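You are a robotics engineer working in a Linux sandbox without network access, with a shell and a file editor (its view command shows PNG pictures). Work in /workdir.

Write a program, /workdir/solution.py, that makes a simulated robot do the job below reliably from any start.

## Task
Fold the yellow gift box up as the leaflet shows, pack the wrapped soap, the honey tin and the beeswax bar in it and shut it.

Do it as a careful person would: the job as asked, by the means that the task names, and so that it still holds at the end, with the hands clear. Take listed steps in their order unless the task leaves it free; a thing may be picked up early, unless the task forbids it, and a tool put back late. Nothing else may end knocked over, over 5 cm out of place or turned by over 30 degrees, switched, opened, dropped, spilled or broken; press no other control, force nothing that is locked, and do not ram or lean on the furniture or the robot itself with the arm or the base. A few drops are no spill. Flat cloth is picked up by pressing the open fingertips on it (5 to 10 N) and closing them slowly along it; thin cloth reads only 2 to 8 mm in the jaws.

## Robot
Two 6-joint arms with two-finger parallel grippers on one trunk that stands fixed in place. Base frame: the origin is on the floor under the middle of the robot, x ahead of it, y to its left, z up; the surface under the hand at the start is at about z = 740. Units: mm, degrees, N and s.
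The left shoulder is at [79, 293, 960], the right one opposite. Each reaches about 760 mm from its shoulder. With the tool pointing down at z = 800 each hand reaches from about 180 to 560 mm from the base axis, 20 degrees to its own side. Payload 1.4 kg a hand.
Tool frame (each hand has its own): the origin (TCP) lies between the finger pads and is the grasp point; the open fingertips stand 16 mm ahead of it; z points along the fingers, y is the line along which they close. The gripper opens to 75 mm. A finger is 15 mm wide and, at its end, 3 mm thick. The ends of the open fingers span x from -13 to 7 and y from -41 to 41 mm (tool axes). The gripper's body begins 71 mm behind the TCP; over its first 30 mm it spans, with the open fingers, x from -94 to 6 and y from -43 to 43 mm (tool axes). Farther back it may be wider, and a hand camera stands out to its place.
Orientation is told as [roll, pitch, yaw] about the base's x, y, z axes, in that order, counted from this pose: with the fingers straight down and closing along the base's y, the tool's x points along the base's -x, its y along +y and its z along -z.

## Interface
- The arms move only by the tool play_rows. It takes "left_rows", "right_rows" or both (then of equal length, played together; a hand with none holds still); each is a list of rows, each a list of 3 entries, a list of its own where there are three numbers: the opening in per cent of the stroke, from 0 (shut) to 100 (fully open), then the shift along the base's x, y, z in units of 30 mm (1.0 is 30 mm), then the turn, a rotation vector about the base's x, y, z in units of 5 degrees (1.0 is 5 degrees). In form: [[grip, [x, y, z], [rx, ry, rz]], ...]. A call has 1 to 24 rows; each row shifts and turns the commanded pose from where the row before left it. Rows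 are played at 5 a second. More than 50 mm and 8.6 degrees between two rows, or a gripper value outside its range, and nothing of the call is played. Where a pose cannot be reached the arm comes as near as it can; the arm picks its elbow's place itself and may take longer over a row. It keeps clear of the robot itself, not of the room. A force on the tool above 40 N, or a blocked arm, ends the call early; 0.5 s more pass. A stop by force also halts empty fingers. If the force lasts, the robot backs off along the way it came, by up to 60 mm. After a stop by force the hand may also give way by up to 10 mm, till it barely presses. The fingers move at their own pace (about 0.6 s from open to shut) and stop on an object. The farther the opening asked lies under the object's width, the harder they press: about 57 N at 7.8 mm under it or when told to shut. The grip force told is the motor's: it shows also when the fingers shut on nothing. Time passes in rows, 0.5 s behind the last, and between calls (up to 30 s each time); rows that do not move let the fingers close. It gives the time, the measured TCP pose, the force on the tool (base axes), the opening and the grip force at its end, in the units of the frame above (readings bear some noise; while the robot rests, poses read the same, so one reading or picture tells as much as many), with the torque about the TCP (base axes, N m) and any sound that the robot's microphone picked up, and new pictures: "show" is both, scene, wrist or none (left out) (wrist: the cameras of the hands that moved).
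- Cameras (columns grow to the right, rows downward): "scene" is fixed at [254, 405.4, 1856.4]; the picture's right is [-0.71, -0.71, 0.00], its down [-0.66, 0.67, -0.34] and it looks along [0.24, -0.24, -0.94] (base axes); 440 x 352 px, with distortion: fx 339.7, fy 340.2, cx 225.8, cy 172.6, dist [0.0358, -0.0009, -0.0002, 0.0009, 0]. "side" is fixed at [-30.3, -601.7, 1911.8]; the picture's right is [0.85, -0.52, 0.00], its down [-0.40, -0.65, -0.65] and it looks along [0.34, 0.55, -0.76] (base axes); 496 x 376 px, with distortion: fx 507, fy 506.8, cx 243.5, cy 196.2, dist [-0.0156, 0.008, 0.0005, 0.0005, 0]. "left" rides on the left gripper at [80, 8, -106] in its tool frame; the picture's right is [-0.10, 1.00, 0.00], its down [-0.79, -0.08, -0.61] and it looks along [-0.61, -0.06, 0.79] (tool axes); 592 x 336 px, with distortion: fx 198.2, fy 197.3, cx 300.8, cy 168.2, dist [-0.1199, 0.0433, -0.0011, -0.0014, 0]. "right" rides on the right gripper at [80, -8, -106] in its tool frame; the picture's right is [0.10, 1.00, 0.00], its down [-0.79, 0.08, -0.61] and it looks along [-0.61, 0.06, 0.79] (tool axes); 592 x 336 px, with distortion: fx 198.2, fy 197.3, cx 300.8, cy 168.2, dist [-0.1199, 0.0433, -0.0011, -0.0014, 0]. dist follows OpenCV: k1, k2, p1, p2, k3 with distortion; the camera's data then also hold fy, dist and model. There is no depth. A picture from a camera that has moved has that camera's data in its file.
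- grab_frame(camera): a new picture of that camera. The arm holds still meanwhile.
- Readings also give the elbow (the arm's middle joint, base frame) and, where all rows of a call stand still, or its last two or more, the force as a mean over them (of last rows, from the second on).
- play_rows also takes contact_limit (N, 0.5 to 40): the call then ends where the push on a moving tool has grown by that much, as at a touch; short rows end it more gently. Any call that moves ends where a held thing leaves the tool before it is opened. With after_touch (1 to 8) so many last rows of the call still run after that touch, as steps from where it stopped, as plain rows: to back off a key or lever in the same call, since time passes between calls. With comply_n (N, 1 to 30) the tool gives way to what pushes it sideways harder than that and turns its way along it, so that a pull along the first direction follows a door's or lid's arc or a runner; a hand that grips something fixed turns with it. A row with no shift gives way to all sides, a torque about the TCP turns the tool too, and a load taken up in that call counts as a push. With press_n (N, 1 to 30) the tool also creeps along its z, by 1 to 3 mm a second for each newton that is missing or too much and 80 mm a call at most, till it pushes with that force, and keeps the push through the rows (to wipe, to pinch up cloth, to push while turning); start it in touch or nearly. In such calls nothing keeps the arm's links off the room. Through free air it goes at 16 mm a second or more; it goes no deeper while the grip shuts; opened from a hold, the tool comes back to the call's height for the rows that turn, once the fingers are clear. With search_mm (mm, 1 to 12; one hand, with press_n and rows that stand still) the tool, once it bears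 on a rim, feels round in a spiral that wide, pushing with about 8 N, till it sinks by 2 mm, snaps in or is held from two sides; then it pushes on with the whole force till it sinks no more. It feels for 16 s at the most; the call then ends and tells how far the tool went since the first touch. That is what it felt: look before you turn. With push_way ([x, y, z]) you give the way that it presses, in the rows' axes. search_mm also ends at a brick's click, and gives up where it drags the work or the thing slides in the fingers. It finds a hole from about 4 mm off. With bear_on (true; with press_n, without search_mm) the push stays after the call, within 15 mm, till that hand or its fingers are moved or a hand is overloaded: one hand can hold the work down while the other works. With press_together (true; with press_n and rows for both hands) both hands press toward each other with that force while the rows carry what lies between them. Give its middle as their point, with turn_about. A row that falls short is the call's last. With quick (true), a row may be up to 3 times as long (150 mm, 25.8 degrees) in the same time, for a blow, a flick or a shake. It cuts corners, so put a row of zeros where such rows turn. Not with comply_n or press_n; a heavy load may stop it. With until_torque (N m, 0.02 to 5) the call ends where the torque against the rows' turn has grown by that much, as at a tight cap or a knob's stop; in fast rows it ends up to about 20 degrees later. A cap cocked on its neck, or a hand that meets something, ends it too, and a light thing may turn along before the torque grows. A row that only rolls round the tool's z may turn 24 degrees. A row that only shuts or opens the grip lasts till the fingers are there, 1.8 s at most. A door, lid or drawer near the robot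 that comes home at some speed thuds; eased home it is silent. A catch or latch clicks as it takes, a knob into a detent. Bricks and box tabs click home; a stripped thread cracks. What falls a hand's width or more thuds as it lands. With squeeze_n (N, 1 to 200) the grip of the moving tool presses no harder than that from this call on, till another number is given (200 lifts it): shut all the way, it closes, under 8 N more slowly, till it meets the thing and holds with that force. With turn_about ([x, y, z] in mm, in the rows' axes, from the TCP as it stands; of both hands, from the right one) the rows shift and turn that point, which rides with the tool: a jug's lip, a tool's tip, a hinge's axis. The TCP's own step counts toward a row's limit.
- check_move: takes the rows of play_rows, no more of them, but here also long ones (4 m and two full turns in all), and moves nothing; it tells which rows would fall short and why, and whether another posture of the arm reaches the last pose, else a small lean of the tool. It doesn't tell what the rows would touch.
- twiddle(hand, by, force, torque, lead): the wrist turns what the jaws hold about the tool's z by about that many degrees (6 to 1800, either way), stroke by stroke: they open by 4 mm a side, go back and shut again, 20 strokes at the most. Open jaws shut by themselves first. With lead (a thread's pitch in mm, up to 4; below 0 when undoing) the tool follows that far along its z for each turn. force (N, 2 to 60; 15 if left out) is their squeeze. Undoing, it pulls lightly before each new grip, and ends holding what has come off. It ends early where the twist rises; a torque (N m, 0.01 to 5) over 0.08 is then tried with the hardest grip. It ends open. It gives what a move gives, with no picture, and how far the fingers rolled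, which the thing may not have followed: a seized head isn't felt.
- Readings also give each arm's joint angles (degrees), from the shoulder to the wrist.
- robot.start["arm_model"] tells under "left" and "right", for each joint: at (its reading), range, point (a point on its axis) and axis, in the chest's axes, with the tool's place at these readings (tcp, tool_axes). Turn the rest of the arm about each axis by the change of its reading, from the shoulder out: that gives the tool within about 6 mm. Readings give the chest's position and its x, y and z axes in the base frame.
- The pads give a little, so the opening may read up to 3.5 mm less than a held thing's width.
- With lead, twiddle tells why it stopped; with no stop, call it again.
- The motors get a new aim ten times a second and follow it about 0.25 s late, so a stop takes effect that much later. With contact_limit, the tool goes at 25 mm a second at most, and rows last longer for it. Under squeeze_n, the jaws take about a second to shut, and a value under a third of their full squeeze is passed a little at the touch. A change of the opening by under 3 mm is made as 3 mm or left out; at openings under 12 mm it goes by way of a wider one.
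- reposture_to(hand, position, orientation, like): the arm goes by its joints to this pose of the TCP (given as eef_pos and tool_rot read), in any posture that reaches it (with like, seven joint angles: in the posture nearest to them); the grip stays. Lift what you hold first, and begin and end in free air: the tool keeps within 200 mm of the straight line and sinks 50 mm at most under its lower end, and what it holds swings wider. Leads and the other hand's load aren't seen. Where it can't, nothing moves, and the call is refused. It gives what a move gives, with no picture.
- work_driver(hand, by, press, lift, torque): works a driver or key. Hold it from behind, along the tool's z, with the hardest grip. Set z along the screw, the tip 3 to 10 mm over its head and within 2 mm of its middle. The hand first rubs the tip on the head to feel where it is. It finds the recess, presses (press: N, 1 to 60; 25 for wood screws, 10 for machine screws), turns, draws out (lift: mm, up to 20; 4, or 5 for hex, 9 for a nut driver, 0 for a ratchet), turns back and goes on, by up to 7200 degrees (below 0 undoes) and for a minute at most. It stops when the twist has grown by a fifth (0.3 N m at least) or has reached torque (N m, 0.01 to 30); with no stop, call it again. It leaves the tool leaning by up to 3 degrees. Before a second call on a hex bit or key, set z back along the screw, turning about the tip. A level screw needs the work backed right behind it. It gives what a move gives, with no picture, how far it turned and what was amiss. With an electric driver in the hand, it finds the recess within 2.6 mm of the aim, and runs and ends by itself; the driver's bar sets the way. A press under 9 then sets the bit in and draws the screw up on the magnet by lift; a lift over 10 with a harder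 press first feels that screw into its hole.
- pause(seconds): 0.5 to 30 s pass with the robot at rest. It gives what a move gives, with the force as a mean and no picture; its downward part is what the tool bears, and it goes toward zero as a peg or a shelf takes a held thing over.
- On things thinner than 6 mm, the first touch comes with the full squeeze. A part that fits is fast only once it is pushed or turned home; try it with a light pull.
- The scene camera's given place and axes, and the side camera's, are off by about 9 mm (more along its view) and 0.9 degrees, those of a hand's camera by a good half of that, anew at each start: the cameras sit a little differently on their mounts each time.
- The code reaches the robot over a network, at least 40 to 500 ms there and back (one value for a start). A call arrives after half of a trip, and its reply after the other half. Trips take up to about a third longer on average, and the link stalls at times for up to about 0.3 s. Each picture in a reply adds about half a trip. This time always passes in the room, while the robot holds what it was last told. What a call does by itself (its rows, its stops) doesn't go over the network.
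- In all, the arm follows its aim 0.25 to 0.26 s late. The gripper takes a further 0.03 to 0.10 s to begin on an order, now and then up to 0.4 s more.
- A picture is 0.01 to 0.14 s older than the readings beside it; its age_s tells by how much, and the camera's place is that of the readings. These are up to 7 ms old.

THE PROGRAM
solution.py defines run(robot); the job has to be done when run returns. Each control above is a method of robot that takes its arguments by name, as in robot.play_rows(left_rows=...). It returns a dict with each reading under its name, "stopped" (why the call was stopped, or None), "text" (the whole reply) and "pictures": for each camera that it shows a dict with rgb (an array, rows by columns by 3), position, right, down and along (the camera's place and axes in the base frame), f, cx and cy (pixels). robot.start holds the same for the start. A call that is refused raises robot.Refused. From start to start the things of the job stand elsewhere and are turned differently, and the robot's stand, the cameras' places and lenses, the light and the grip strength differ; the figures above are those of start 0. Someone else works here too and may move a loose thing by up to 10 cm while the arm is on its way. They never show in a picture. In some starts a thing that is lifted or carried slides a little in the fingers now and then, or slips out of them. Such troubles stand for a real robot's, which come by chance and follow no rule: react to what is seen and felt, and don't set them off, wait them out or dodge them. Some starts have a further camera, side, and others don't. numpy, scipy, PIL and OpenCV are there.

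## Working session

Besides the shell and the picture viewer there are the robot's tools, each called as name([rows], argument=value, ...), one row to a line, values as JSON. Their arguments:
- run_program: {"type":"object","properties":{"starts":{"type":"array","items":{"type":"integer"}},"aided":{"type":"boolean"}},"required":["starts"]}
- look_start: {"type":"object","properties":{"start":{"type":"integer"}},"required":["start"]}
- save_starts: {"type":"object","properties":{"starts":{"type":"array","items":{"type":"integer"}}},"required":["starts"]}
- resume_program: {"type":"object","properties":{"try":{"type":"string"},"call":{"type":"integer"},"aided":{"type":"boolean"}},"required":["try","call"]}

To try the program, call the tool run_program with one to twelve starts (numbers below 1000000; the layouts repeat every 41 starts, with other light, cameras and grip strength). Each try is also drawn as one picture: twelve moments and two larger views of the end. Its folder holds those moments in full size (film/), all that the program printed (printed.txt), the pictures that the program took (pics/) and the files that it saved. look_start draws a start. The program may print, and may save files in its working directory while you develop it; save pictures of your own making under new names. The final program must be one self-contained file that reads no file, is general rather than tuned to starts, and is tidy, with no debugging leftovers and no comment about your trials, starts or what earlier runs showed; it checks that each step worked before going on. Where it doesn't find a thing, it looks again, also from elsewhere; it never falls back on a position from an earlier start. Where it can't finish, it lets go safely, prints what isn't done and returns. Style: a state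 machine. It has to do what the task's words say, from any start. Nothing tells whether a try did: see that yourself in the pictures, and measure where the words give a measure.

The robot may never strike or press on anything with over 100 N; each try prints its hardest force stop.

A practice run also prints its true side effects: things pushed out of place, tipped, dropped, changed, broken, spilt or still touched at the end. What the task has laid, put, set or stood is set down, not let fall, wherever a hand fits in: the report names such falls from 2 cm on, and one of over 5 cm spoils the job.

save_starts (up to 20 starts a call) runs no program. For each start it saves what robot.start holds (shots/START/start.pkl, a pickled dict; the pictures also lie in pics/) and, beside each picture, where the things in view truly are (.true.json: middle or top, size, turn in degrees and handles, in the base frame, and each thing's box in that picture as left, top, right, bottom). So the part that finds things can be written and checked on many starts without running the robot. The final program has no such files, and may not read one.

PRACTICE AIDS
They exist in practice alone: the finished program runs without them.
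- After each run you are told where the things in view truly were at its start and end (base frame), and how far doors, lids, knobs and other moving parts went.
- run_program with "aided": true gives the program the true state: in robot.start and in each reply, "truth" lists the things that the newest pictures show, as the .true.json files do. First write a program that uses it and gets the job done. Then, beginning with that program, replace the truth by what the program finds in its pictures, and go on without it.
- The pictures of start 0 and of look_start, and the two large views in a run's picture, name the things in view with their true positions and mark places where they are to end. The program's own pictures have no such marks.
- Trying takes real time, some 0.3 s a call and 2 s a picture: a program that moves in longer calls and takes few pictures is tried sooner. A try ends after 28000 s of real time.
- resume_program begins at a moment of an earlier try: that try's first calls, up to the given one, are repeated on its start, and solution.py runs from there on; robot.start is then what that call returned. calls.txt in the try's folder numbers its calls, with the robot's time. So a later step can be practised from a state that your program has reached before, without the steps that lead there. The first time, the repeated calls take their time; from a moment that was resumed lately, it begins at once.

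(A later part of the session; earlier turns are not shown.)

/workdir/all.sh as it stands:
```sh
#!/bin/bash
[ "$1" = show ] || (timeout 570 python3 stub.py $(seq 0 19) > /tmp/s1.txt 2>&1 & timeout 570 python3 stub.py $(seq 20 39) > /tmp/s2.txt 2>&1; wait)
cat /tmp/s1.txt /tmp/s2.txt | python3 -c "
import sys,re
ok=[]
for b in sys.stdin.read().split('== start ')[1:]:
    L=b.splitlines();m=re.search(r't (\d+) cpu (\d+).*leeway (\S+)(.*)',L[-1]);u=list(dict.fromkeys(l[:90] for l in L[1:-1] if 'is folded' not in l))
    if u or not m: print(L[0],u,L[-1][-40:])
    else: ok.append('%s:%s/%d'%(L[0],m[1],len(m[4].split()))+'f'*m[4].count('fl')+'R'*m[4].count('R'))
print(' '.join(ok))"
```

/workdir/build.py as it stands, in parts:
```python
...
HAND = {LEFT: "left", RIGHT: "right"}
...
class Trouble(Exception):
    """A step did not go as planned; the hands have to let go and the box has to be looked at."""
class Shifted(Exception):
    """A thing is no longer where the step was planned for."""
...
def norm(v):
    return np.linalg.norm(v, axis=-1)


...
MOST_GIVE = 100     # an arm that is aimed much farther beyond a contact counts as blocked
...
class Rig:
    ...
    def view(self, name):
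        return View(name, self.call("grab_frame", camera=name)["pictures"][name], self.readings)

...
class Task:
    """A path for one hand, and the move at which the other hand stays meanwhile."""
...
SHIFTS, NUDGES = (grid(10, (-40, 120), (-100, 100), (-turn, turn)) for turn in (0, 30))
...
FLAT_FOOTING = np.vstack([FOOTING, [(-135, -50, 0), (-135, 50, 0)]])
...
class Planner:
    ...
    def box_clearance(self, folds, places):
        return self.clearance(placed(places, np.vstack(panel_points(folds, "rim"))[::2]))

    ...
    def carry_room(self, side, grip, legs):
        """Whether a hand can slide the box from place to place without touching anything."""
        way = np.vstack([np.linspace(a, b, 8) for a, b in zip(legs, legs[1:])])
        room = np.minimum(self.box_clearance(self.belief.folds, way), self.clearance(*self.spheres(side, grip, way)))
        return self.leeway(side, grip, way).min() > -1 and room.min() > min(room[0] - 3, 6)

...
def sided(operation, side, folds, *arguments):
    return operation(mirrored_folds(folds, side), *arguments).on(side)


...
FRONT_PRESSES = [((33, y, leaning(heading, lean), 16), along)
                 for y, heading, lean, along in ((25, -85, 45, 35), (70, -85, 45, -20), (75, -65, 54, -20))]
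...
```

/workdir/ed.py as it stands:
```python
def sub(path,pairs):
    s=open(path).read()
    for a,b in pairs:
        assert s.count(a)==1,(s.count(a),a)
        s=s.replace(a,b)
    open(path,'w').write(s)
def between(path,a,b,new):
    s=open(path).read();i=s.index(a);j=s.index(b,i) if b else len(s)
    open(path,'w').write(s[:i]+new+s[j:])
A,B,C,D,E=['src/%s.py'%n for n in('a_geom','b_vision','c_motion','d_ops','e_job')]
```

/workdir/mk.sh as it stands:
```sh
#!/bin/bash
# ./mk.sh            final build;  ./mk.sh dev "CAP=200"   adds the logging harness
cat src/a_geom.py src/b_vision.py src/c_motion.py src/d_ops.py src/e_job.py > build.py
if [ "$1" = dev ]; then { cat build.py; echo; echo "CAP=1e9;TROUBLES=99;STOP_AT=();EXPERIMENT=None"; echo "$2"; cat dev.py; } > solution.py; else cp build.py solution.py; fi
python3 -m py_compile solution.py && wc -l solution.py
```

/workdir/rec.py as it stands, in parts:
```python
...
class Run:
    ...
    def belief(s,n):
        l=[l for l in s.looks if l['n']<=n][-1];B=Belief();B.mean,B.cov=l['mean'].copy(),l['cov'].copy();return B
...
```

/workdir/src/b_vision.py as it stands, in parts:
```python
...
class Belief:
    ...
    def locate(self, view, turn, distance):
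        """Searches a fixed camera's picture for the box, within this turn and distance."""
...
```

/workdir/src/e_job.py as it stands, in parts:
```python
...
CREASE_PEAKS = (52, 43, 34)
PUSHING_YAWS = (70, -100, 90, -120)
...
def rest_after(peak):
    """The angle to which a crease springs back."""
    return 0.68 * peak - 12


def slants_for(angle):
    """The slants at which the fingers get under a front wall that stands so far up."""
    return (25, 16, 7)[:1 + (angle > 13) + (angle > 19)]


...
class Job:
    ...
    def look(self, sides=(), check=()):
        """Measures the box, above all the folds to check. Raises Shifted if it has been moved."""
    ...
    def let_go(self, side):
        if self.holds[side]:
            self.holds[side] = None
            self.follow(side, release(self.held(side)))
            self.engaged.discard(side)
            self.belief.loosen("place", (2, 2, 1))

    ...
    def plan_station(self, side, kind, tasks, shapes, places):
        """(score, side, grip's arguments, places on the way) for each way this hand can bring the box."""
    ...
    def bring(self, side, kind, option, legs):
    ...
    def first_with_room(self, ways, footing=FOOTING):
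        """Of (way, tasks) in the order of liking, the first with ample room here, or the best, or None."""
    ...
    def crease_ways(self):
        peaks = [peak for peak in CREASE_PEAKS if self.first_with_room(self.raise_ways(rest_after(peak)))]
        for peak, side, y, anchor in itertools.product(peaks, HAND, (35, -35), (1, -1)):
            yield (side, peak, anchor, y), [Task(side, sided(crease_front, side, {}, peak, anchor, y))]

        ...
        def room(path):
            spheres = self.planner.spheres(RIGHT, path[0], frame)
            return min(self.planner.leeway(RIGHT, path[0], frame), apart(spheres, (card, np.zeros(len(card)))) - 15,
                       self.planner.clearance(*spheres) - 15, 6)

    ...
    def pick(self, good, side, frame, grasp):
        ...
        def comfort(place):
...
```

```bash
cd /workdir; cat > /tmp/p3.py <<'EOF'
from ed import *
between(E,"    def crease_ways(self):","        side, *way = way\n",'''    def crease_ways(self, peak):
        return [((side, peak, anchor, y), [Task(side, sided(crease_front, side, {}, peak, anchor, y))])
                for side, y, anchor in itertools.product(HAND, (35, -35), (1, -1))]

    def raise_ways(self, angle):
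        ways = []
        for (spot, y), slant, yaw, side in itertools.product(FRONT_PRESSES, slants_for(angle), PUSHING_YAWS, HAND):
            presser, swing = sided(press, -side, {}, *spot), sided(raise_front, side, {"front": angle}, slant, yaw, y)
            ways.append(((side, slant, yaw, y, spot), [Task(-side, presser, swing[0]), Task(side, swing, presser[-1])]))
        return ways

    def promising_tasks(self, programmes, places):
        """Tasks that have room at one of these places, the best first. A programme lists the ways of each step."""
        cost, choices = norm((places - self.belief.place) * (1, 1, 6)) / 60, []
        for steps in programmes:
            scores = [np.array([self.planner.comfort(places, tasks, [], FLAT_FOOTING, 400) for _, tasks in ways])
                      for ways in steps]
            total = np.min([score.max(0) for score in scores], 0) - cost
            choices += [(total[k], [task for ways, score in zip(steps, scores) for task in ways[score[:, k].argmax()][1]])
                        for k in np.argsort(-total)[:3] if np.isfinite(total[k])]
        return [tasks for _, tasks in sorted(choices, key=lambda choice: -choice[0])]

    def drag_blank(self, programmes):
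        """Slides the blank under the fingertips to where one of the programmes has room, if it can unturned."""
        here, folds = self.belief.place, self.belief.folds
        for places in (here + SHIFTS, here + NUDGES):
            places = places[self.planner.box_clearance(folds, places) > 6]
            for tasks in self.promising_tasks(programmes, places) if len(places) else ():
                plans = [plan for side in HAND
                         for plan in self.plan_station(side, "flat", lambda grip: tasks, [folds], places)]
                if plans:
                    self.drag(*max(plans, key=lambda plan: plan[0])[1:])
                    raise Shifted("the blank has been slid")
        raise Trouble("there is no place with room for the front wall")

    def drag(self, side, option, legs):
        """The card slips under the fingertips, so they go farther than it has to where there is room."""
        here, grip = self.belief.place, sided(grip_flat, side, {}, *option)[-1]
        farther = ([leg + share * (leg - here) for leg in legs] for share in (0.3, 0.15) if legs)
        self.bring(side, "flat", option,
                   next((way for way in farther if self.planner.carry_room(side, grip, [here, *way])), legs))
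        self.let_go(side)
        self.belief.locate(self.rig.view("scene"), 32, 60)
        self.look([side], ["front"])

    def crease_front(self):
        programmes = [(self.crease_ways(peak), self.raise_ways(rest_after(peak))) for peak in CREASE_PEAKS]
        way = self.first_with_room([way for creases, raises in programmes if self.first_with_room(raises)
                                    for way in creases], FLAT_FOOTING)
        if not way:
            return self.drag_blank(programmes)
''')
between(E,"        angle = self.belief.folds[\"front\"]\n        way = self.first","        side, *way, spot = way",'''        ways = self.raise_ways(self.belief.folds["front"])
        way = self.first_with_room(ways)
        if not way:
            return self.drag_blank([[ways]])
''')
EOF
python3 /tmp/p3.py;  ./mk.sh dev "CAP=800;TROUBLES=3"; ./all.sh
```

```text
2545 solution.py
0:656/6 1:675/8 2:725/10ff 3:711/10 4:668/7 5:695/7f 6:660/7 7:748/10 8:663/7 9:721/9f 10:689/8f 11:757/12ffRR 12:717/8f 13:657/7 14:670/8 15:683/10 16:709/10f 17:696/7f 18:661/7 19:669/7 20:688/7 21:755/13 22:666/7 23:668/7f 24:665/7 25:700/7f 26:720/9 27:684/8f 28:717/8f 29:650/6 30:655/6 31:663/7 32:680/7 33:688/9 34:687/8f 35:693/8f 36:701/9f 37:720/8f 38:717/10f 39:757/11
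```

run_program(starts=[30,21,39,3,26,11,13,25,29,16,2,7], aided=true)

```text
start 30: the program ran to its end; ended at 505 s after 314 calls; force stops 0; side effects: gift box right inner is still touched; picture: runs/059_start30/film.png
truly, at the start (base frame, mm): yellow gift box middle [453.0, 84.0, 741.0], turned -92.0 degrees; wrapped soap middle [560.0, -246.0, 756.0], turned 22.0 degrees; yellow gift box inside top [457.0, 84.0, 743.0], turned -92.0 degrees; honey tin middle [636.0, -407.0, 757.0], turned 25.0 degrees; beeswax bar middle [598.0, -325.0, 756.0], turned 29.0 degrees; yellow gift box right front ear middle [362.0, -20.0, 741.0], turned to -0.0 degrees (shut 90.0, open 0.0); yellow gift box front wall middle [365.0, 88.0, 741.0], turned to 0.0 degrees (shut 90.0, open 0.0); yellow gift box right inner wall middle [444.0, -120.0, 741.0], turned to 0.0 degrees (shut 90.0, open 0.0); yellow gift box left front ear middle [371.0, 195.0, 741.0], turned to -0.0 degrees (shut 90.0, open 0.0); yellow gift box right outer wall middle [447.0, -41.0, 741.0], turned to -0.0 degrees (shut 90.0, open 0.0); yellow gift box right wall top middle [446.0, -81.0, 741.0], turned to 0.0 degrees (shut 90.0, open 0.0); yellow gift box left outer wall middle [458.0, 209.0, 741.0], turned to -0.0 degrees (shut 90.0, open 0.0); yellow gift box right back ear middle [535.0, -27.0, 741.0], turned to 0.0 degrees (shut 90.0, open 0.0); yellow gift box back wall middle [541.0, 80.0, 741.0], turned to -0.0 degrees (shut 90.0, open 0.0); yellow gift box left wall top middle [460.0, 249.0, 741.0], turned to 0.0 degrees (shut 90.0, open 0.0); goods board middle [598.0, -325.0, 744.0], turned 25.0 degrees
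truly, at the end (base frame, mm): yellow gift box middle [501.0, 177.0, 741.0], turned -80.0 degrees; wrapped soap middle [560.0, -246.0, 756.0], turned 22.0 degrees; yellow gift box inside top [505.0, 178.0, 743.0], turned -80.0 degrees; honey tin middle [636.0, -407.0, 757.0], turned 25.0 degrees; beeswax bar middle [598.0, -325.0, 756.0], turned 29.0 degrees; yellow gift box front wall middle [442.0, 167.0, 777.0], turned to 76.8 degrees (shut 90.0, open 0.0); yellow gift box right inner wall middle [512.0, 119.0, 811.0], turned to 98.4 degrees (shut 90.0, open 0.0); yellow gift box right front ear middle [473.0, 99.0, 780.0], turned to 124.4 degrees (shut 90.0, open 0.0); yellow gift box right wall top middle [518.0, 84.0, 818.0], turned to 13.5 degrees (shut 90.0, open 0.0); yellow gift box right outer wall middle [517.0, 87.0, 778.0], turned to 84.8 degrees (shut 90.0, open 0.0); yellow gift box right back ear middle [568.0, 101.0, 783.0], turned to 86.2 degrees (shut 90.0, open 0.0); yellow gift box left front ear middle [449.0, 258.0, 781.0], turned to 80.6 degrees (shut 90.0, open 0.0); yellow gift box back wall middle [572.0, 190.0, 772.0], turned to 55.9 degrees (shut 90.0, open 0.0); yellow gift box left back ear middle [538.0, 277.0, 783.0], turned to 71.9 degrees (shut 90.0, open 0.0); yellow gift box left outer wall middle [480.0, 296.0, 760.0], turned to 29.7 degrees (shut 90.0, open 0.0); yellow gift box lid middle [624.0, 199.0, 840.0], turned to -5.9 degrees (shut 90.0, open 0.0)
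truly, parts that move: yellow gift box right front ear turns from 90 (shut) to 0 (open) degrees: -0 at the start, -5.9 to 164.4 on the way, 124.4 at the end; yellow gift box front wall turns from 90 (shut) to 0 (open) degrees: 0 at the start, 0 to 137.9 on the way, 76.8 at the end; yellow gift box right inner wall turns from 90 (shut) to 0 (open) degrees: 0 at the start, -0.3 to 125.7 on the way, 98.4 at the end; yellow gift box left front ear turns from 90 (shut) to 0 (open) degrees: -0 at the start, -5.9 to 140 on the way, 80.6 at the end; yellow gift box right outer wall turns from 90 (shut) to 0 (open) degrees: -0 at the start, -0 to 90.9 on the way, 84.8 at the end; yellow gift box right wall top turns from 90 (shut) to 0 (open) degrees: 0 at the start, -15.2 to 70.8 on the way, 13.5 at the end; yellow gift box left outer wall turns from 90 (shut) to 0 (open) degrees: -0 at the start, -0 to 66.8 on the way, 29.7 at the end; yellow gift box right back ear turns from 90 (shut) to 0 (open) degrees: 0 at the start, 0 to 125.9 on the way, 86.2 at the end
Trouble in rolling a side wall in: the tab did not click
Trouble in rolling a side wall in: the tab did not click
Trouble in rolling a side wall in: the box does not look as expected
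Trouble in rolling a side wall in: the right fingers are 0.0 mm apart, not 0.8 to 5
stopped: too many troubles
t 505 in ROLL_WALL -1

start 21: the program ran to its end; ended at 800 s after 482 calls; force stops 0; side effects: none; picture: runs/059_start21/film.png
truly, at the start (base frame, mm): yellow gift box middle [475.0, 221.0, 741.0], turned -94.0 degrees; wrapped soap middle [771.0, -144.0, 756.0], turned -71.0 degrees; yellow gift box inside top [479.0, 221.0, 743.0], turned -94.0 degrees; honey tin middle [605.0, -210.0, 757.0], turned -68.0 degrees; beeswax bar middle [689.0, -177.0, 756.0], turned -64.0 degrees; yellow gift box front wall middle [388.0, 227.0, 741.0], turned to 0.0 degrees (shut 90.0, open 0.0); yellow gift box right front ear middle [382.0, 119.0, 741.0], turned to -0.0 degrees (shut 90.0, open 0.0); yellow gift box left front ear middle [395.0, 334.0, 741.0], turned to -0.0 degrees (shut 90.0, open 0.0); yellow gift box right outer wall middle [467.0, 96.0, 741.0], turned to -0.0 degrees (shut 90.0, open 0.0); yellow gift box right wall top middle [465.0, 57.0, 741.0], turned to 0.0 degrees (shut 90.0, open 0.0); yellow gift box left outer wall middle [483.0, 346.0, 741.0], turned to -0.0 degrees (shut 90.0, open 0.0); yellow gift box right inner wall middle [462.0, 18.0, 741.0], turned to 0.0 degrees (shut 90.0, open 0.0); yellow gift box back wall middle [563.0, 216.0, 741.0], turned to -0.0 degrees (shut 90.0, open 0.0); yellow gift box right back ear middle [555.0, 108.0, 741.0], turned to 0.0 degrees (shut 90.0, open 0.0); yellow gift box left wall top middle [485.0, 386.0, 741.0], turned to 0.0 degrees (shut 90.0, open 0.0); yellow gift box left back ear middle [568.0, 323.0, 741.0], turned to 0.0 degrees (shut 90.0, open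 0.0)
truly, at the end (base frame, mm): yellow gift box inside top [520.0, 48.0, 743.0], turned -52.0 degrees
truly, parts that move: yellow gift box front wall turns from 90 (shut) to 0 (open) degrees: 0 at the start, 0 to 144.3 on the way, 89.3 at the end; yellow gift box right front ear turns from 90 (shut) to 0 (open) degrees: -0 at the start, -20.9 to 140.5 on the way, 89.5 at the end; yellow gift box left front ear turns from 90 (shut) to 0 (open) degrees: -0 at the start, -20.9 to 139.6 on the way, 89.5 at the end; yellow gift box right outer wall turns from 90 (shut) to 0 (open) degrees: -0 at the start, -0 to 90.3 on the way, 89.7 at the end; yellow gift box right wall top turns from 90 (shut) to 0 (open) degrees: 0 at the start, 0 to 88 on the way, 79.7 at the end; yellow gift box left outer wall turns from 90 (shut) to 0 (open) degrees: -0 at the start, -0 to 90.3 on the way, 89.7 at the end; yellow gift box right inner wall turns from 90 (shut) to 0 (open) degrees: 0 at the start, 0 to 110.7 on the way, 99.7 at the end; yellow gift box back wall turns from 90 (shut) to 0 (open) degrees: -0 at the start, -1.2 to 91.1 on the way, 91 at the end
The box is folded, packed and shut.
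t 799 in DONE

start 39: the program ran to its end; ended at 801 s after 487 calls; force stops 0; side effects: gift box right side is still touched; gift box right inner is still touched; picture: runs/059_start39/film.png
truly, at the start (base frame, mm): yellow gift box middle [471.0, 218.0, 741.0], turned -102.0 degrees; wrapped soap middle [655.0, -211.0, 756.0], turned 155.0 degrees; yellow gift box inside top [475.0, 217.0, 743.0], turned -102.0 degrees; honey tin middle [723.0, -47.0, 757.0], turned 158.0 degrees; beeswax bar middle [689.0, -130.0, 756.0], turned 162.0 degrees; yellow gift box right front ear middle [365.0, 130.0, 741.0], turned to -0.0 degrees (shut 90.0, open 0.0); yellow gift box front wall middle [385.0, 236.0, 741.0], turned to -0.0 degrees (shut 90.0, open 0.0); yellow gift box right outer wall middle [446.0, 95.0, 741.0], turned to -0.0 degrees (shut 90.0, open 0.0); yellow gift box right wall top middle [438.0, 56.0, 741.0], turned to 0.0 degrees (shut 90.0, open 0.0); yellow gift box left front ear middle [409.0, 341.0, 741.0], turned to -0.0 degrees (shut 90.0, open 0.0); yellow gift box right inner wall middle [430.0, 18.0, 741.0], turned to 0.0 degrees (shut 90.0, open 0.0); yellow gift box right back ear middle [534.0, 95.0, 741.0], turned to 0.0 degrees (shut 90.0, open 0.0); yellow gift box back wall middle [558.0, 200.0, 741.0], turned to -0.0 degrees (shut 90.0, open 0.0); yellow gift box left outer wall middle [497.0, 340.0, 741.0], turned to -0.0 degrees (shut 90.0, open 0.0); yellow gift box left wall top middle [505.0, 379.0, 741.0], turned to 0.0 degrees (shut 90.0, open 0.0); yellow gift box left back ear middle [578.0, 306.0, 741.0], turned to 0.0 degrees (shut 90.0, open 0.0)
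truly, at the end (base frame, mm): yellow gift box middle [520.0, 127.0, 741.0], turned -40.0 degrees; wrapped soap middle [536.0, 117.0, 751.0], turned -134.0 degrees; yellow gift box inside top [522.0, 130.0, 743.0], turned -40.0 degrees; honey tin middle [537.0, 125.0, 769.0], turned -68.0 degrees; beeswax bar middle [493.0, 152.0, 751.0], turned -131.0 degrees; yellow gift box right front ear middle [566.0, 50.0, 777.0], turned to 89.5 degrees (shut 90.0, open 0.0); yellow gift box right inner wall middle [583.0, 74.0, 780.0], turned to 101.1 degrees (shut 90.0, open 0.0); yellow gift box right outer wall middle [588.0, 70.0, 778.0], turned to 89.8 degrees (shut 90.0, open 0.0); yellow gift box tuck flap middle [548.0, 161.0, 926.0], turned to 78.1 degrees (shut 90.0, open 0.0); yellow gift box left lid wing middle [486.0, 203.0, 868.0], turned to 95.1 degrees (shut 90.0, open 0.0); yellow gift box lid middle [560.0, 175.0, 863.0], turned to -14.5 degrees (shut 90.0, open 0.0); yellow gift box right lid wing middle [601.0, 106.0, 868.0], turned to 93.3 degrees (shut 90.0, open 0.0); yellow gift box front wall middle [486.0, 87.0, 778.0], turned to 89.5 degrees (shut 90.0, open 0.0); yellow gift box back wall middle [552.0, 166.0, 778.0], turned to 90.6 degrees (shut 90.0, open 0.0); yellow gift box left wall top middle [454.0, 182.0, 815.0], turned to 80.7 degrees (shut 90.0, open 0.0); yellow gift box left inner wall middle [457.0, 179.0, 780.0], turned to 98.7 degrees (shut 90.0, open 0.0)
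truly, parts that move: yellow gift box right front ear turns from 90 (shut) to 0 (open) degrees: -0 at the start, -19.1 to 141.4 on the way, 89.5 at the end; yellow gift box front wall turns from 90 (shut) to 0 (open) degrees: -0 at the start, -0 to 143.6 on the way, 89.5 at the end; yellow gift box right outer wall turns from 90 (shut) to 0 (open) degrees: -0 at the start, -0 to 90.2 on the way, 89.8 at the end; yellow gift box right wall top turns from 90 (shut) to 0 (open) degrees: 0 at the start, -0.6 to 89 on the way, 79.1 at the end; yellow gift box left front ear turns from 90 (shut) to 0 (open) degrees: -0 at the start, -19.1 to 141.4 on the way, 89.5 at the end; yellow gift box right inner wall turns from 90 (shut) to 0 (open) degrees: 0 at the start, -0.6 to 112.3 on the way, 101.1 at the end; yellow gift box right back ear turns from 90 (shut) to 0 (open) degrees: 0 at the start, 0 to 128.1 on the way, 89.5 at the end; yellow gift box back wall turns from 90 (shut) to 0 (open) degrees: -0 at the start, -0.9 to 91.1 on the way, 90.6 at the end
Trouble in creasing the front wall: a move was cut short: out of reach
Trouble in withdrawing: the left hand cannot reach that far
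Trouble in creasing the front wall: a move was cut short: out of reach
Trouble in withdrawing: the left hand cannot reach that far
stopped: time cap
t 801 in SHUT_LID

start 3: the program ran to its end; ended at 676 s after 454 calls; force stops 0; side effects: none; picture: runs/059_start3/film.png
truly, at the start (base frame, mm): yellow gift box middle [480.0, 241.0, 741.0], turned -132.0 degrees; wrapped soap middle [699.0, -164.0, 756.0], turned -101.0 degrees; yellow gift box inside top [483.0, 239.0, 743.0], turned -132.0 degrees; honey tin middle [523.0, -138.0, 757.0], turned -98.0 degrees; beeswax bar middle [612.0, -151.0, 756.0], turned -94.0 degrees; yellow gift box right outer wall middle [397.0, 148.0, 741.0], turned to -0.0 degrees (shut 90.0, open 0.0); yellow gift box right front ear middle [344.0, 219.0, 741.0], turned to -0.0 degrees (shut 90.0, open 0.0); yellow gift box right wall top middle [370.0, 119.0, 741.0], turned to 0.0 degrees (shut 90.0, open 0.0); yellow gift box right inner wall middle [344.0, 90.0, 741.0], turned to 0.0 degrees (shut 90.0, open 0.0); yellow gift box right back ear middle [473.0, 103.0, 741.0], turned to 0.0 degrees (shut 90.0, open 0.0); yellow gift box front wall middle [415.0, 300.0, 741.0], turned to 0.0 degrees (shut 90.0, open 0.0); yellow gift box back wall middle [546.0, 183.0, 741.0], turned to -0.0 degrees (shut 90.0, open 0.0); yellow gift box right lid wing middle [540.0, 48.0, 741.0], turned to 0.0 degrees (shut 90.0, open 0.0); yellow gift box left front ear middle [487.0, 379.0, 741.0], turned to -0.0 degrees (shut 90.0, open 0.0); yellow gift box lid middle [610.0, 125.0, 741.0], turned to -0.0 degrees (shut 90.0, open 0.0); yellow gift box left outer wall middle [563.0, 335.0, 741.0], turned to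 -0.0 degrees (shut 90.0, open 0.0)
truly, at the end (base frame, mm): yellow gift box middle [491.0, 91.0, 741.0], turned -41.0 degrees; yellow gift box inside top [494.0, 94.0, 743.0], turned -41.0 degrees; yellow gift box left wall top middle [428.0, 147.0, 815.0], turned to 80.7 degrees (shut 90.0, open 0.0)
truly, parts that move: yellow gift box right outer wall turns from 90 (shut) to 0 (open) degrees: -0 at the start, -0.2 to 90.3 on the way, 89.8 at the end; yellow gift box right front ear turns from 90 (shut) to 0 (open) degrees: -0 at the start, -16.1 to 138.7 on the way, 89.5 at the end; yellow gift box right wall top turns from 90 (shut) to 0 (open) degrees: 0 at the start, -0.6 to 80.6 on the way, 76.3 at the end; yellow gift box right inner wall turns from 90 (shut) to 0 (open) degrees: 0 at the start, -0.7 to 111.2 on the way, 103 at the end; yellow gift box right back ear turns from 90 (shut) to 0 (open) degrees: 0 at the start, 0 to 126.4 on the way, 89.5 at the end; yellow gift box front wall turns from 90 (shut) to 0 (open) degrees: 0 at the start, 0 to 142.6 on the way, 89.3 at the end; yellow gift box back wall turns from 90 (shut) to 0 (open) degrees: -0 at the start, -2 to 91.1 on the way, 91 at the end; yellow gift box right lid wing turns from 90 (shut) to 0 (open) degrees: 0 at the start, -1.1 to 162.3 on the way, 93.7 at the end
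The box is folded, packed and shut.
t 676 in DONE

start 26: the program ran to its end; ended at 567 s after 333 calls; force stops 0; side effects: gift box front is still touched; picture: runs/059_start26/film.png
truly, at the start (base frame, mm): yellow gift box middle [479.0, 261.0, 741.0], turned -120.0 degrees; wrapped soap middle [532.0, -159.0, 756.0], turned 106.0 degrees; yellow gift box inside top [483.0, 259.0, 743.0], turned -120.0 degrees; honey tin middle [701.0, -102.0, 757.0], turned 109.0 degrees; beeswax bar middle [615.0, -131.0, 756.0], turned 113.0 degrees; yellow gift box right front ear middle [351.0, 211.0, 741.0], turned to -0.0 degrees (shut 90.0, open 0.0); yellow gift box right wall top middle [397.0, 118.0, 741.0], turned to 0.0 degrees (shut 90.0, open 0.0); yellow gift box right inner wall middle [378.0, 84.0, 741.0], turned to 0.0 degrees (shut 90.0, open 0.0); yellow gift box right outer wall middle [417.0, 153.0, 741.0], turned to -0.0 degrees (shut 90.0, open 0.0); yellow gift box front wall middle [403.0, 305.0, 741.0], turned to 0.0 degrees (shut 90.0, open 0.0); yellow gift box right back ear middle [501.0, 125.0, 741.0], turned to 0.0 degrees (shut 90.0, open 0.0); goods board middle [615.0, -131.0, 744.0], turned 109.0 degrees; yellow gift box back wall middle [556.0, 217.0, 741.0], turned to -0.0 degrees (shut 90.0, open 0.0); yellow gift box left front ear middle [458.0, 398.0, 741.0], turned to -0.0 degrees (shut 90.0, open 0.0); yellow gift box right lid wing middle [578.0, 85.0, 741.0], turned to 0.0 degrees (shut 90.0, open 0.0); yellow gift box left outer wall middle [542.0, 370.0, 741.0], turned to -0.0 degrees (shut 90.0, open 0.0)
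truly, at the end (base frame, mm): yellow gift box middle [493.0, 158.0, 741.0], turned -81.0 degrees; wrapped soap middle [532.0, -159.0, 756.0], turned 106.0 degrees; yellow gift box inside top [497.0, 159.0, 743.0], turned -81.0 degrees; honey tin middle [701.0, -102.0, 757.0], turned 109.0 degrees; beeswax bar middle [615.0, -131.0, 756.0], turned 113.0 degrees; yellow gift box left inner wall middle [464.0, 352.0, 766.0], turned to 1.1 degrees (shut 90.0, open 0.0); yellow gift box right front ear middle [476.0, 70.0, 777.0], turned to 89.8 degrees (shut 90.0, open 0.0); yellow gift box front wall middle [441.0, 150.0, 778.0], turned to 87.9 degrees (shut 90.0, open 0.0); yellow gift box right inner wall middle [508.0, 57.0, 820.0], turned to 67.5 degrees (shut 90.0, open 0.0); yellow gift box left wall top middle [468.0, 321.0, 743.0], turned to 34.0 degrees (shut 90.0, open 0.0); yellow gift box right outer wall middle [509.0, 48.0, 770.0], turned to 50.9 degrees (shut 90.0, open 0.0); yellow gift box right wall top middle [513.0, 25.0, 802.0], turned to 37.0 degrees (shut 90.0, open 0.0); yellow gift box left outer wall middle [474.0, 282.0, 741.0], turned to -0.0 degrees (shut 90.0, open 0.0); yellow gift box right back ear middle [555.0, 75.0, 783.0], turned to 73.3 degrees (shut 90.0, open 0.0); yellow gift box left front ear middle [450.0, 241.0, 777.0], turned to 81.5 degrees (shut 90.0, open 0.0); yellow gift box left back ear middle [528.0, 257.0, 783.0], turned to 71.7 degrees (shut 90.0, open 0.0)
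truly, parts that move: yellow gift box right front ear turns from 90 (shut) to 0 (open) degrees: -0 at the start, -8.8 to 159 on the way, 89.8 at the end; yellow gift box right wall top turns from 90 (shut) to 0 (open) degrees: 0 at the start, -0.3 to 76.1 on the way, 37 at the end; yellow gift box right inner wall turns from 90 (shut) to 0 (open) degrees: 0 at the start, -0.3 to 112.6 on the way, 67.5 at the end; yellow gift box right outer wall turns from 90 (shut) to 0 (open) degrees: -0 at the start, -0.2 to 90 on the way, 50.9 at the end; yellow gift box front wall turns from 90 (shut) to 0 (open) degrees: 0 at the start, 0 to 139.4 on the way, 87.9 at the end; yellow gift box right back ear turns from 90 (shut) to 0 (open) degrees: 0 at the start, 0 to 128.1 on the way, 73.3 at the end; yellow gift box back wall turns from 90 (shut) to 0 (open) degrees: -0 at the start, -2.3 to 77.7 on the way, 60.8 at the end; yellow gift box left front ear turns from 90 (shut) to 0 (open) degrees: -0 at the start, -8.8 to 143 on the way, 81.5 at the end
Trouble in rolling a side wall in: the tab did not click
Trouble in bending a side flap up: the left fingers are 0.0 mm apart, not 0.8 to 5
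Trouble in bending a side flap up: the left fingers are 0.0 mm apart, not 0.8 to 5
Trouble in bending a side flap up: the left fingers are 0.0 mm apart, not 0.8 to 5
stopped: too many troubles
t 567 in CREASE_FLAP 1

start 11: the program ran to its end; ended at 618 s after 372 calls; force stops 0; side effects: gift box front is still touched; picture: runs/059_start11/film.png
truly, at the start (base frame, mm): yellow gift box middle [312.0, 239.0, 741.0], turned -88.0 degrees; wrapped soap middle [469.0, -2.0, 756.0], turned -10.0 degrees; yellow gift box inside top [316.0, 239.0, 743.0], turned -88.0 degrees; honey tin middle [447.0, -179.0, 757.0], turned -7.0 degrees; beeswax bar middle [458.0, -90.0, 756.0], turned -3.0 degrees; goods board middle [458.0, -90.0, 744.0], turned -7.0 degrees; yellow gift box right inner wall middle [321.0, 36.0, 741.0], turned to 0.0 degrees (shut 90.0, open 0.0); yellow gift box back wall middle [401.0, 243.0, 741.0], turned to -0.0 degrees (shut 90.0, open 0.0); yellow gift box front wall middle [225.0, 236.0, 741.0], turned to -0.0 degrees (shut 90.0, open 0.0); yellow gift box right wall top middle [320.0, 75.0, 741.0], turned to 0.0 degrees (shut 90.0, open 0.0); yellow gift box right outer wall middle [318.0, 114.0, 741.0], turned to -0.0 degrees (shut 90.0, open 0.0); yellow gift box right back ear middle [403.0, 135.0, 741.0], turned to 0.0 degrees (shut 90.0, open 0.0); yellow gift box right front ear middle [231.0, 128.0, 741.0], turned to -0.0 degrees (shut 90.0, open 0.0); yellow gift box left outer wall middle [307.0, 364.0, 741.0], turned to -0.0 degrees (shut 90.0, open 0.0); yellow gift box left back ear middle [394.0, 351.0, 741.0], turned to 0.0 degrees (shut 90.0, open 0.0); yellow gift box left front ear middle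 [221.0, 343.0, 741.0], turned to -0.0 degrees (shut 90.0, open 0.0)
truly, at the end (base frame, mm): yellow gift box middle [428.0, 211.0, 746.0], turned -67.0 degrees; wrapped soap middle [470.0, -3.0, 756.0], turned -10.0 degrees; yellow gift box inside top [431.0, 213.0, 747.0], turned -67.0 degrees; honey tin middle [447.0, -179.0, 757.0], turned -7.0 degrees; beeswax bar middle [459.0, -90.0, 756.0], turned -3.0 degrees; yellow gift box front wall middle [378.0, 189.0, 782.0], turned to 84.7 degrees (shut 90.0, open 0.0); yellow gift box left inner wall middle [352.0, 394.0, 788.0], turned to -0.1 degrees (shut 90.0, open 0.0); yellow gift box right front ear middle [431.0, 119.0, 779.0], turned to 89.6 degrees (shut 90.0, open 0.0); yellow gift box left wall top middle [366.0, 360.0, 775.0], turned to -0.1 degrees (shut 90.0, open 0.0); yellow gift box right inner wall middle [471.0, 106.0, 827.0], turned to 77.2 degrees (shut 90.0, open 0.0); yellow gift box right outer wall middle [471.0, 108.0, 769.0], turned to 51.6 degrees (shut 90.0, open 0.0); yellow gift box left outer wall middle [381.0, 325.0, 762.0], turned to 16.6 degrees (shut 90.0, open 0.0); yellow gift box right wall top middle [481.0, 84.0, 799.0], turned to 10.3 degrees (shut 90.0, open 0.0); yellow gift box left back ear middle [442.0, 315.0, 791.0], turned to 72.4 degrees (shut 90.0, open 0.0); yellow gift box left front ear middle [364.0, 281.0, 787.0], turned to 75.8 degrees (shut 90.0, open 0.0); yellow gift box right back ear middle [513.0, 145.0, 782.0], turned to 71.7 degrees (shut 90.0, open 0.0)
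truly, parts that move: yellow gift box right inner wall turns from 90 (shut) to 0 (open) degrees: 0 at the start, 0 to 128.5 on the way, 77.2 at the end; yellow gift box back wall turns from 90 (shut) to 0 (open) degrees: -0 at the start, -1.8 to 89.6 on the way, 56.1 at the end; yellow gift box front wall turns from 90 (shut) to 0 (open) degrees: -0 at the start, -0 to 140.7 on the way, 84.7 at the end; yellow gift box right wall top turns from 90 (shut) to 0 (open) degrees: 0 at the start, -13.2 to 69.7 on the way, 10.3 at the end; yellow gift box right outer wall turns from 90 (shut) to 0 (open) degrees: -0 at the start, -0 to 91.4 on the way, 51.6 at the end; yellow gift box right back ear turns from 90 (shut) to 0 (open) degrees: 0 at the start, 0 to 125.5 on the way, 71.7 at the end; yellow gift box right front ear turns from 90 (shut) to 0 (open) degrees: -0 at the start, -11.6 to 157 on the way, 89.6 at the end; yellow gift box left outer wall turns from 90 (shut) to 0 (open) degrees: -0 at the start, -2.6 to 70.2 on the way, 16.6 at the end
Trouble in rolling a side wall in: the tab did not click
Trouble in rolling a side wall in: the tab did not click
Trouble in rolling a side wall in: a move was cut short: stopped in row 10 (right hand): the held thing left the tool; the commanded pose is now the measured one
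Trouble in bending a side flap up: the left fingers are 0.0 mm apart, not 0.8 to 5
stopped: too many troubles
t 618 in CREASE_FLAP 1

start 13: the program ran to its end; ended at 445 s after 277 calls; force stops 0; side effects: none; picture: runs/059_start13/film.png
truly, at the start (base frame, mm): yellow gift box middle [467.0, 259.0, 741.0], turned -141.0 degrees; wrapped soap middle [402.0, -113.0, 756.0], turned -17.0 degrees; yellow gift box inside top [469.0, 256.0, 743.0], turned -141.0 degrees; honey tin middle [358.0, -286.0, 757.0], turned -14.0 degrees; beeswax bar middle [380.0, -199.0, 756.0], turned -10.0 degrees; yellow gift box right inner wall middle [308.0, 131.0, 741.0], turned to 0.0 degrees (shut 90.0, open 0.0); yellow gift box right wall top middle [339.0, 155.0, 741.0], turned to 0.0 degrees (shut 90.0, open 0.0); yellow gift box right outer wall middle [370.0, 180.0, 741.0], turned to -0.0 degrees (shut 90.0, open 0.0); goods board middle [380.0, -199.0, 744.0], turned -14.0 degrees; yellow gift box right back ear middle [438.0, 124.0, 741.0], turned to 0.0 degrees (shut 90.0, open 0.0); yellow gift box right front ear middle [329.0, 259.0, 741.0], turned to -0.0 degrees (shut 90.0, open 0.0); yellow gift box right lid wing middle [495.0, 59.0, 741.0], turned to 0.0 degrees (shut 90.0, open 0.0); yellow gift box back wall middle [522.0, 191.0, 741.0], turned to -0.0 degrees (shut 90.0, open 0.0); yellow gift box front wall middle [412.0, 327.0, 741.0], turned to 0.0 degrees (shut 90.0, open 0.0); yellow gift box lid middle [577.0, 124.0, 741.0], turned to -0.0 degrees (shut 90.0, open 0.0); yellow gift box tuck flap middle [629.0, 59.0, 741.0], turned to -0.0 degrees (shut 90.0, open 0.0)
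truly, at the end (base frame, mm): yellow gift box middle [504.0, 199.0, 784.0], turned -92.0 degrees; wrapped soap middle [402.0, -113.0, 756.0], turned -17.0 degrees; yellow gift box inside top [508.0, 199.0, 781.0], turned -92.0 degrees; honey tin middle [358.0, -286.0, 757.0], turned -14.0 degrees; beeswax bar middle [380.0, -199.0, 756.0], turned -10.0 degrees; yellow gift box right front ear middle [510.0, 109.0, 843.0], turned to 79.2 degrees (shut 90.0, open 0.0); yellow gift box front wall middle [495.0, 199.0, 856.0], turned to 68.7 degrees (shut 90.0, open 0.0); yellow gift box right outer wall middle [523.0, 86.0, 800.0], turned to 50.4 degrees (shut 90.0, open 0.0); yellow gift box right wall top middle [548.0, 62.0, 818.0], turned to 34.6 degrees (shut 90.0, open 0.0); yellow gift box right inner wall middle [565.0, 93.0, 829.0], turned to 68.1 degrees (shut 90.0, open 0.0); yellow gift box right back ear middle [565.0, 104.0, 763.0], turned to 72.1 degrees (shut 90.0, open 0.0); yellow gift box left front ear middle [517.0, 286.0, 842.0], turned to 83.1 degrees (shut 90.0, open 0.0); yellow gift box back wall middle [571.0, 196.0, 742.0], turned to 55.1 degrees (shut 90.0, open 0.0); yellow gift box left outer wall middle [525.0, 317.0, 795.0], turned to 32.0 degrees (shut 90.0, open 0.0); yellow gift box left back ear middle [572.0, 288.0, 763.0], turned to 73.6 degrees (shut 90.0, open 0.0); yellow gift box right lid wing middle [652.0, 89.0, 744.0], turned to 5.4 degrees (shut 90.0, open 0.0)
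truly, parts that move: yellow gift box right inner wall turns from 90 (shut) to 0 (open) degrees: 0 at the start, -1.3 to 114.6 on the way, 68.1 at the end; yellow gift box right wall top turns from 90 (shut) to 0 (open) degrees: 0 at the start, -0.8 to 69.9 on the way, 34.6 at the end; yellow gift box right outer wall turns from 90 (shut) to 0 (open) degrees: -0 at the start, -0 to 90.1 on the way, 50.4 at the end; yellow gift box right back ear turns from 90 (shut) to 0 (open) degrees: 0 at the start, 0 to 126.3 on the way, 72.1 at the end; yellow gift box right front ear turns from 90 (shut) to 0 (open) degrees: -0 at the start, -14.2 to 138.4 on the way, 79.2 at the end; yellow gift box right lid wing turns from 90 (shut) to 0 (open) degrees: 0 at the start, -0.5 to 21.7 on the way, 5.4 at the end; yellow gift box back wall turns from 90 (shut) to 0 (open) degrees: -0 at the start, -0.5 to 88.4 on the way, 55.1 at the end; yellow gift box front wall turns from 90 (shut) to 0 (open) degrees: 0 at the start, 0 to 142 on the way, 68.7 at the end
Trouble in rolling a side wall in: the tab did not click
Trouble in rolling a side wall in: a move was cut short: stopped in row 7 (right hand): the held thing left the tool; the commanded pose is now the measured one
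Trouble in recovering: the box does not look as expected
Trouble in rolling a side wall in: the box does not look as expected
Trouble in recovering: the box does not look as expected
Trouble in rolling a side wall in: the box does not look as expected
stopped: too many troubles
t 445 in ROLL_WALL -1

start 25: the program ran to its end; ended at 549 s after 321 calls; force stops 0; side effects: gift box left back ear is still touched; picture: runs/059_start25/film.png
truly, at the start (base frame, mm): yellow gift box middle [464.0, 156.0, 741.0], turned -58.0 degrees; wrapped soap middle [450.0, -255.0, 756.0], turned 81.0 degrees; yellow gift box inside top [468.0, 158.0, 743.0], turned -58.0 degrees; honey tin middle [627.0, -274.0, 757.0], turned 84.0 degrees; beeswax bar middle [538.0, -264.0, 756.0], turned 88.0 degrees; yellow gift box front wall middle [390.0, 109.0, 741.0], turned to 0.0 degrees (shut 90.0, open 0.0); yellow gift box left front ear middle [334.0, 201.0, 741.0], turned to -0.0 degrees (shut 90.0, open 0.0); yellow gift box right front ear middle [449.0, 19.0, 741.0], turned to -0.0 degrees (shut 90.0, open 0.0); yellow gift box left outer wall middle [397.0, 261.0, 741.0], turned to -0.0 degrees (shut 90.0, open 0.0); yellow gift box left wall top middle [376.0, 295.0, 741.0], turned to 0.0 degrees (shut 90.0, open 0.0); yellow gift box right outer wall middle [531.0, 50.0, 741.0], turned to -0.0 degrees (shut 90.0, open 0.0); yellow gift box left inner wall middle [355.0, 328.0, 741.0], turned to 0.0 degrees (shut 90.0, open 0.0); yellow gift box back wall middle [539.0, 203.0, 741.0], turned to -0.0 degrees (shut 90.0, open 0.0); yellow gift box right wall top middle [552.0, 17.0, 741.0], turned to 0.0 degrees (shut 90.0, open 0.0); yellow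 gift box left back ear middle [480.0, 293.0, 741.0], turned to 0.0 degrees (shut 90.0, open 0.0); yellow gift box right back ear middle [595.0, 111.0, 741.0], turned to 0.0 degrees (shut 90.0, open 0.0)
truly, at the end (base frame, mm): yellow gift box middle [437.0, 211.0, 744.0], turned -95.0 degrees; wrapped soap middle [450.0, -255.0, 756.0], turned 81.0 degrees; yellow gift box inside top [441.0, 211.0, 745.0], turned -95.0 degrees; honey tin middle [627.0, -274.0, 757.0], turned 84.0 degrees; beeswax bar middle [538.0, -264.0, 756.0], turned 88.0 degrees; yellow gift box left back ear middle [475.0, 291.0, 778.0], turned to 98.4 degrees (shut 90.0, open 0.0); yellow gift box left front ear middle [410.0, 304.0, 779.0], turned to 79.4 degrees (shut 90.0, open 0.0); yellow gift box left outer wall middle [447.0, 334.0, 752.0], turned to 18.5 degrees (shut 90.0, open 0.0); yellow gift box right inner wall middle [428.0, 107.0, 828.0], turned to 79.6 degrees (shut 90.0, open 0.0); yellow gift box left lid wing middle [504.0, 313.0, 863.0], turned to 3.6 degrees (shut 90.0, open 0.0); yellow gift box left wall top middle [450.0, 372.0, 764.0], turned to 0.9 degrees (shut 90.0, open 0.0); yellow gift box back wall middle [491.0, 207.0, 780.0], turned to 85.8 degrees (shut 90.0, open 0.0); yellow gift box right front ear middle [395.0, 128.0, 784.0], turned to 83.8 degrees (shut 90.0, open 0.0); yellow gift box front wall middle [380.0, 217.0, 779.0], turned to 81.9 degrees (shut 90.0, open 0.0); yellow gift box right wall top middle [425.0, 78.0, 807.0], turned to 18.0 degrees (shut 90.0, open 0.0); yellow gift box right lid wing middle [488.0, 106.0, 868.0], turned to 1.1 degrees (shut 90.0, open 0.0)
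truly, parts that move: yellow gift box front wall turns from 90 (shut) to 0 (open) degrees: 0 at the start, 0 to 142.9 on the way, 81.9 at the end; yellow gift box left front ear turns from 90 (shut) to 0 (open) degrees: -0 at the start, -17.1 to 139.9 on the way, 79.4 at the end; yellow gift box right front ear turns from 90 (shut) to 0 (open) degrees: -0 at the start, -17.1 to 142.6 on the way, 83.8 at the end; yellow gift box left outer wall turns from 90 (shut) to 0 (open) degrees: -0 at the start, -0 to 68.2 on the way, 18.5 at the end; yellow gift box left wall top turns from 90 (shut) to 0 (open) degrees: 0 at the start, 0 to 7.2 on the way, 0.9 at the end; yellow gift box right outer wall turns from 90 (shut) to 0 (open) degrees: -0 at the start, -0 to 91.3 on the way, 90.3 at the end; yellow gift box left inner wall turns from 90 (shut) to 0 (open) degrees: 0 at the start, 0 to 6.1 on the way, 0.8 at the end; yellow gift box back wall turns from 90 (shut) to 0 (open) degrees: -0 at the start, -2.9 to 87.8 on the way, 85.8 at the end
Trouble in raising the front wall: a move was cut short: out of reach
Trouble in raising the front wall: a move was cut short: out of reach
Trouble in rolling a side wall in: the tab did not click
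Trouble in recovering: reposture_to was refused: it found no way there; nothing moved
Trouble in rolling a side wall in: the tab did not click
stopped: too many troubles
t 548 in ROLL_WALL -1

start 29: the program ran to its end; ended at 215 s after 127 calls; force stops 0; side effects: gift box front is still touched; picture: runs/059_start29/film.png
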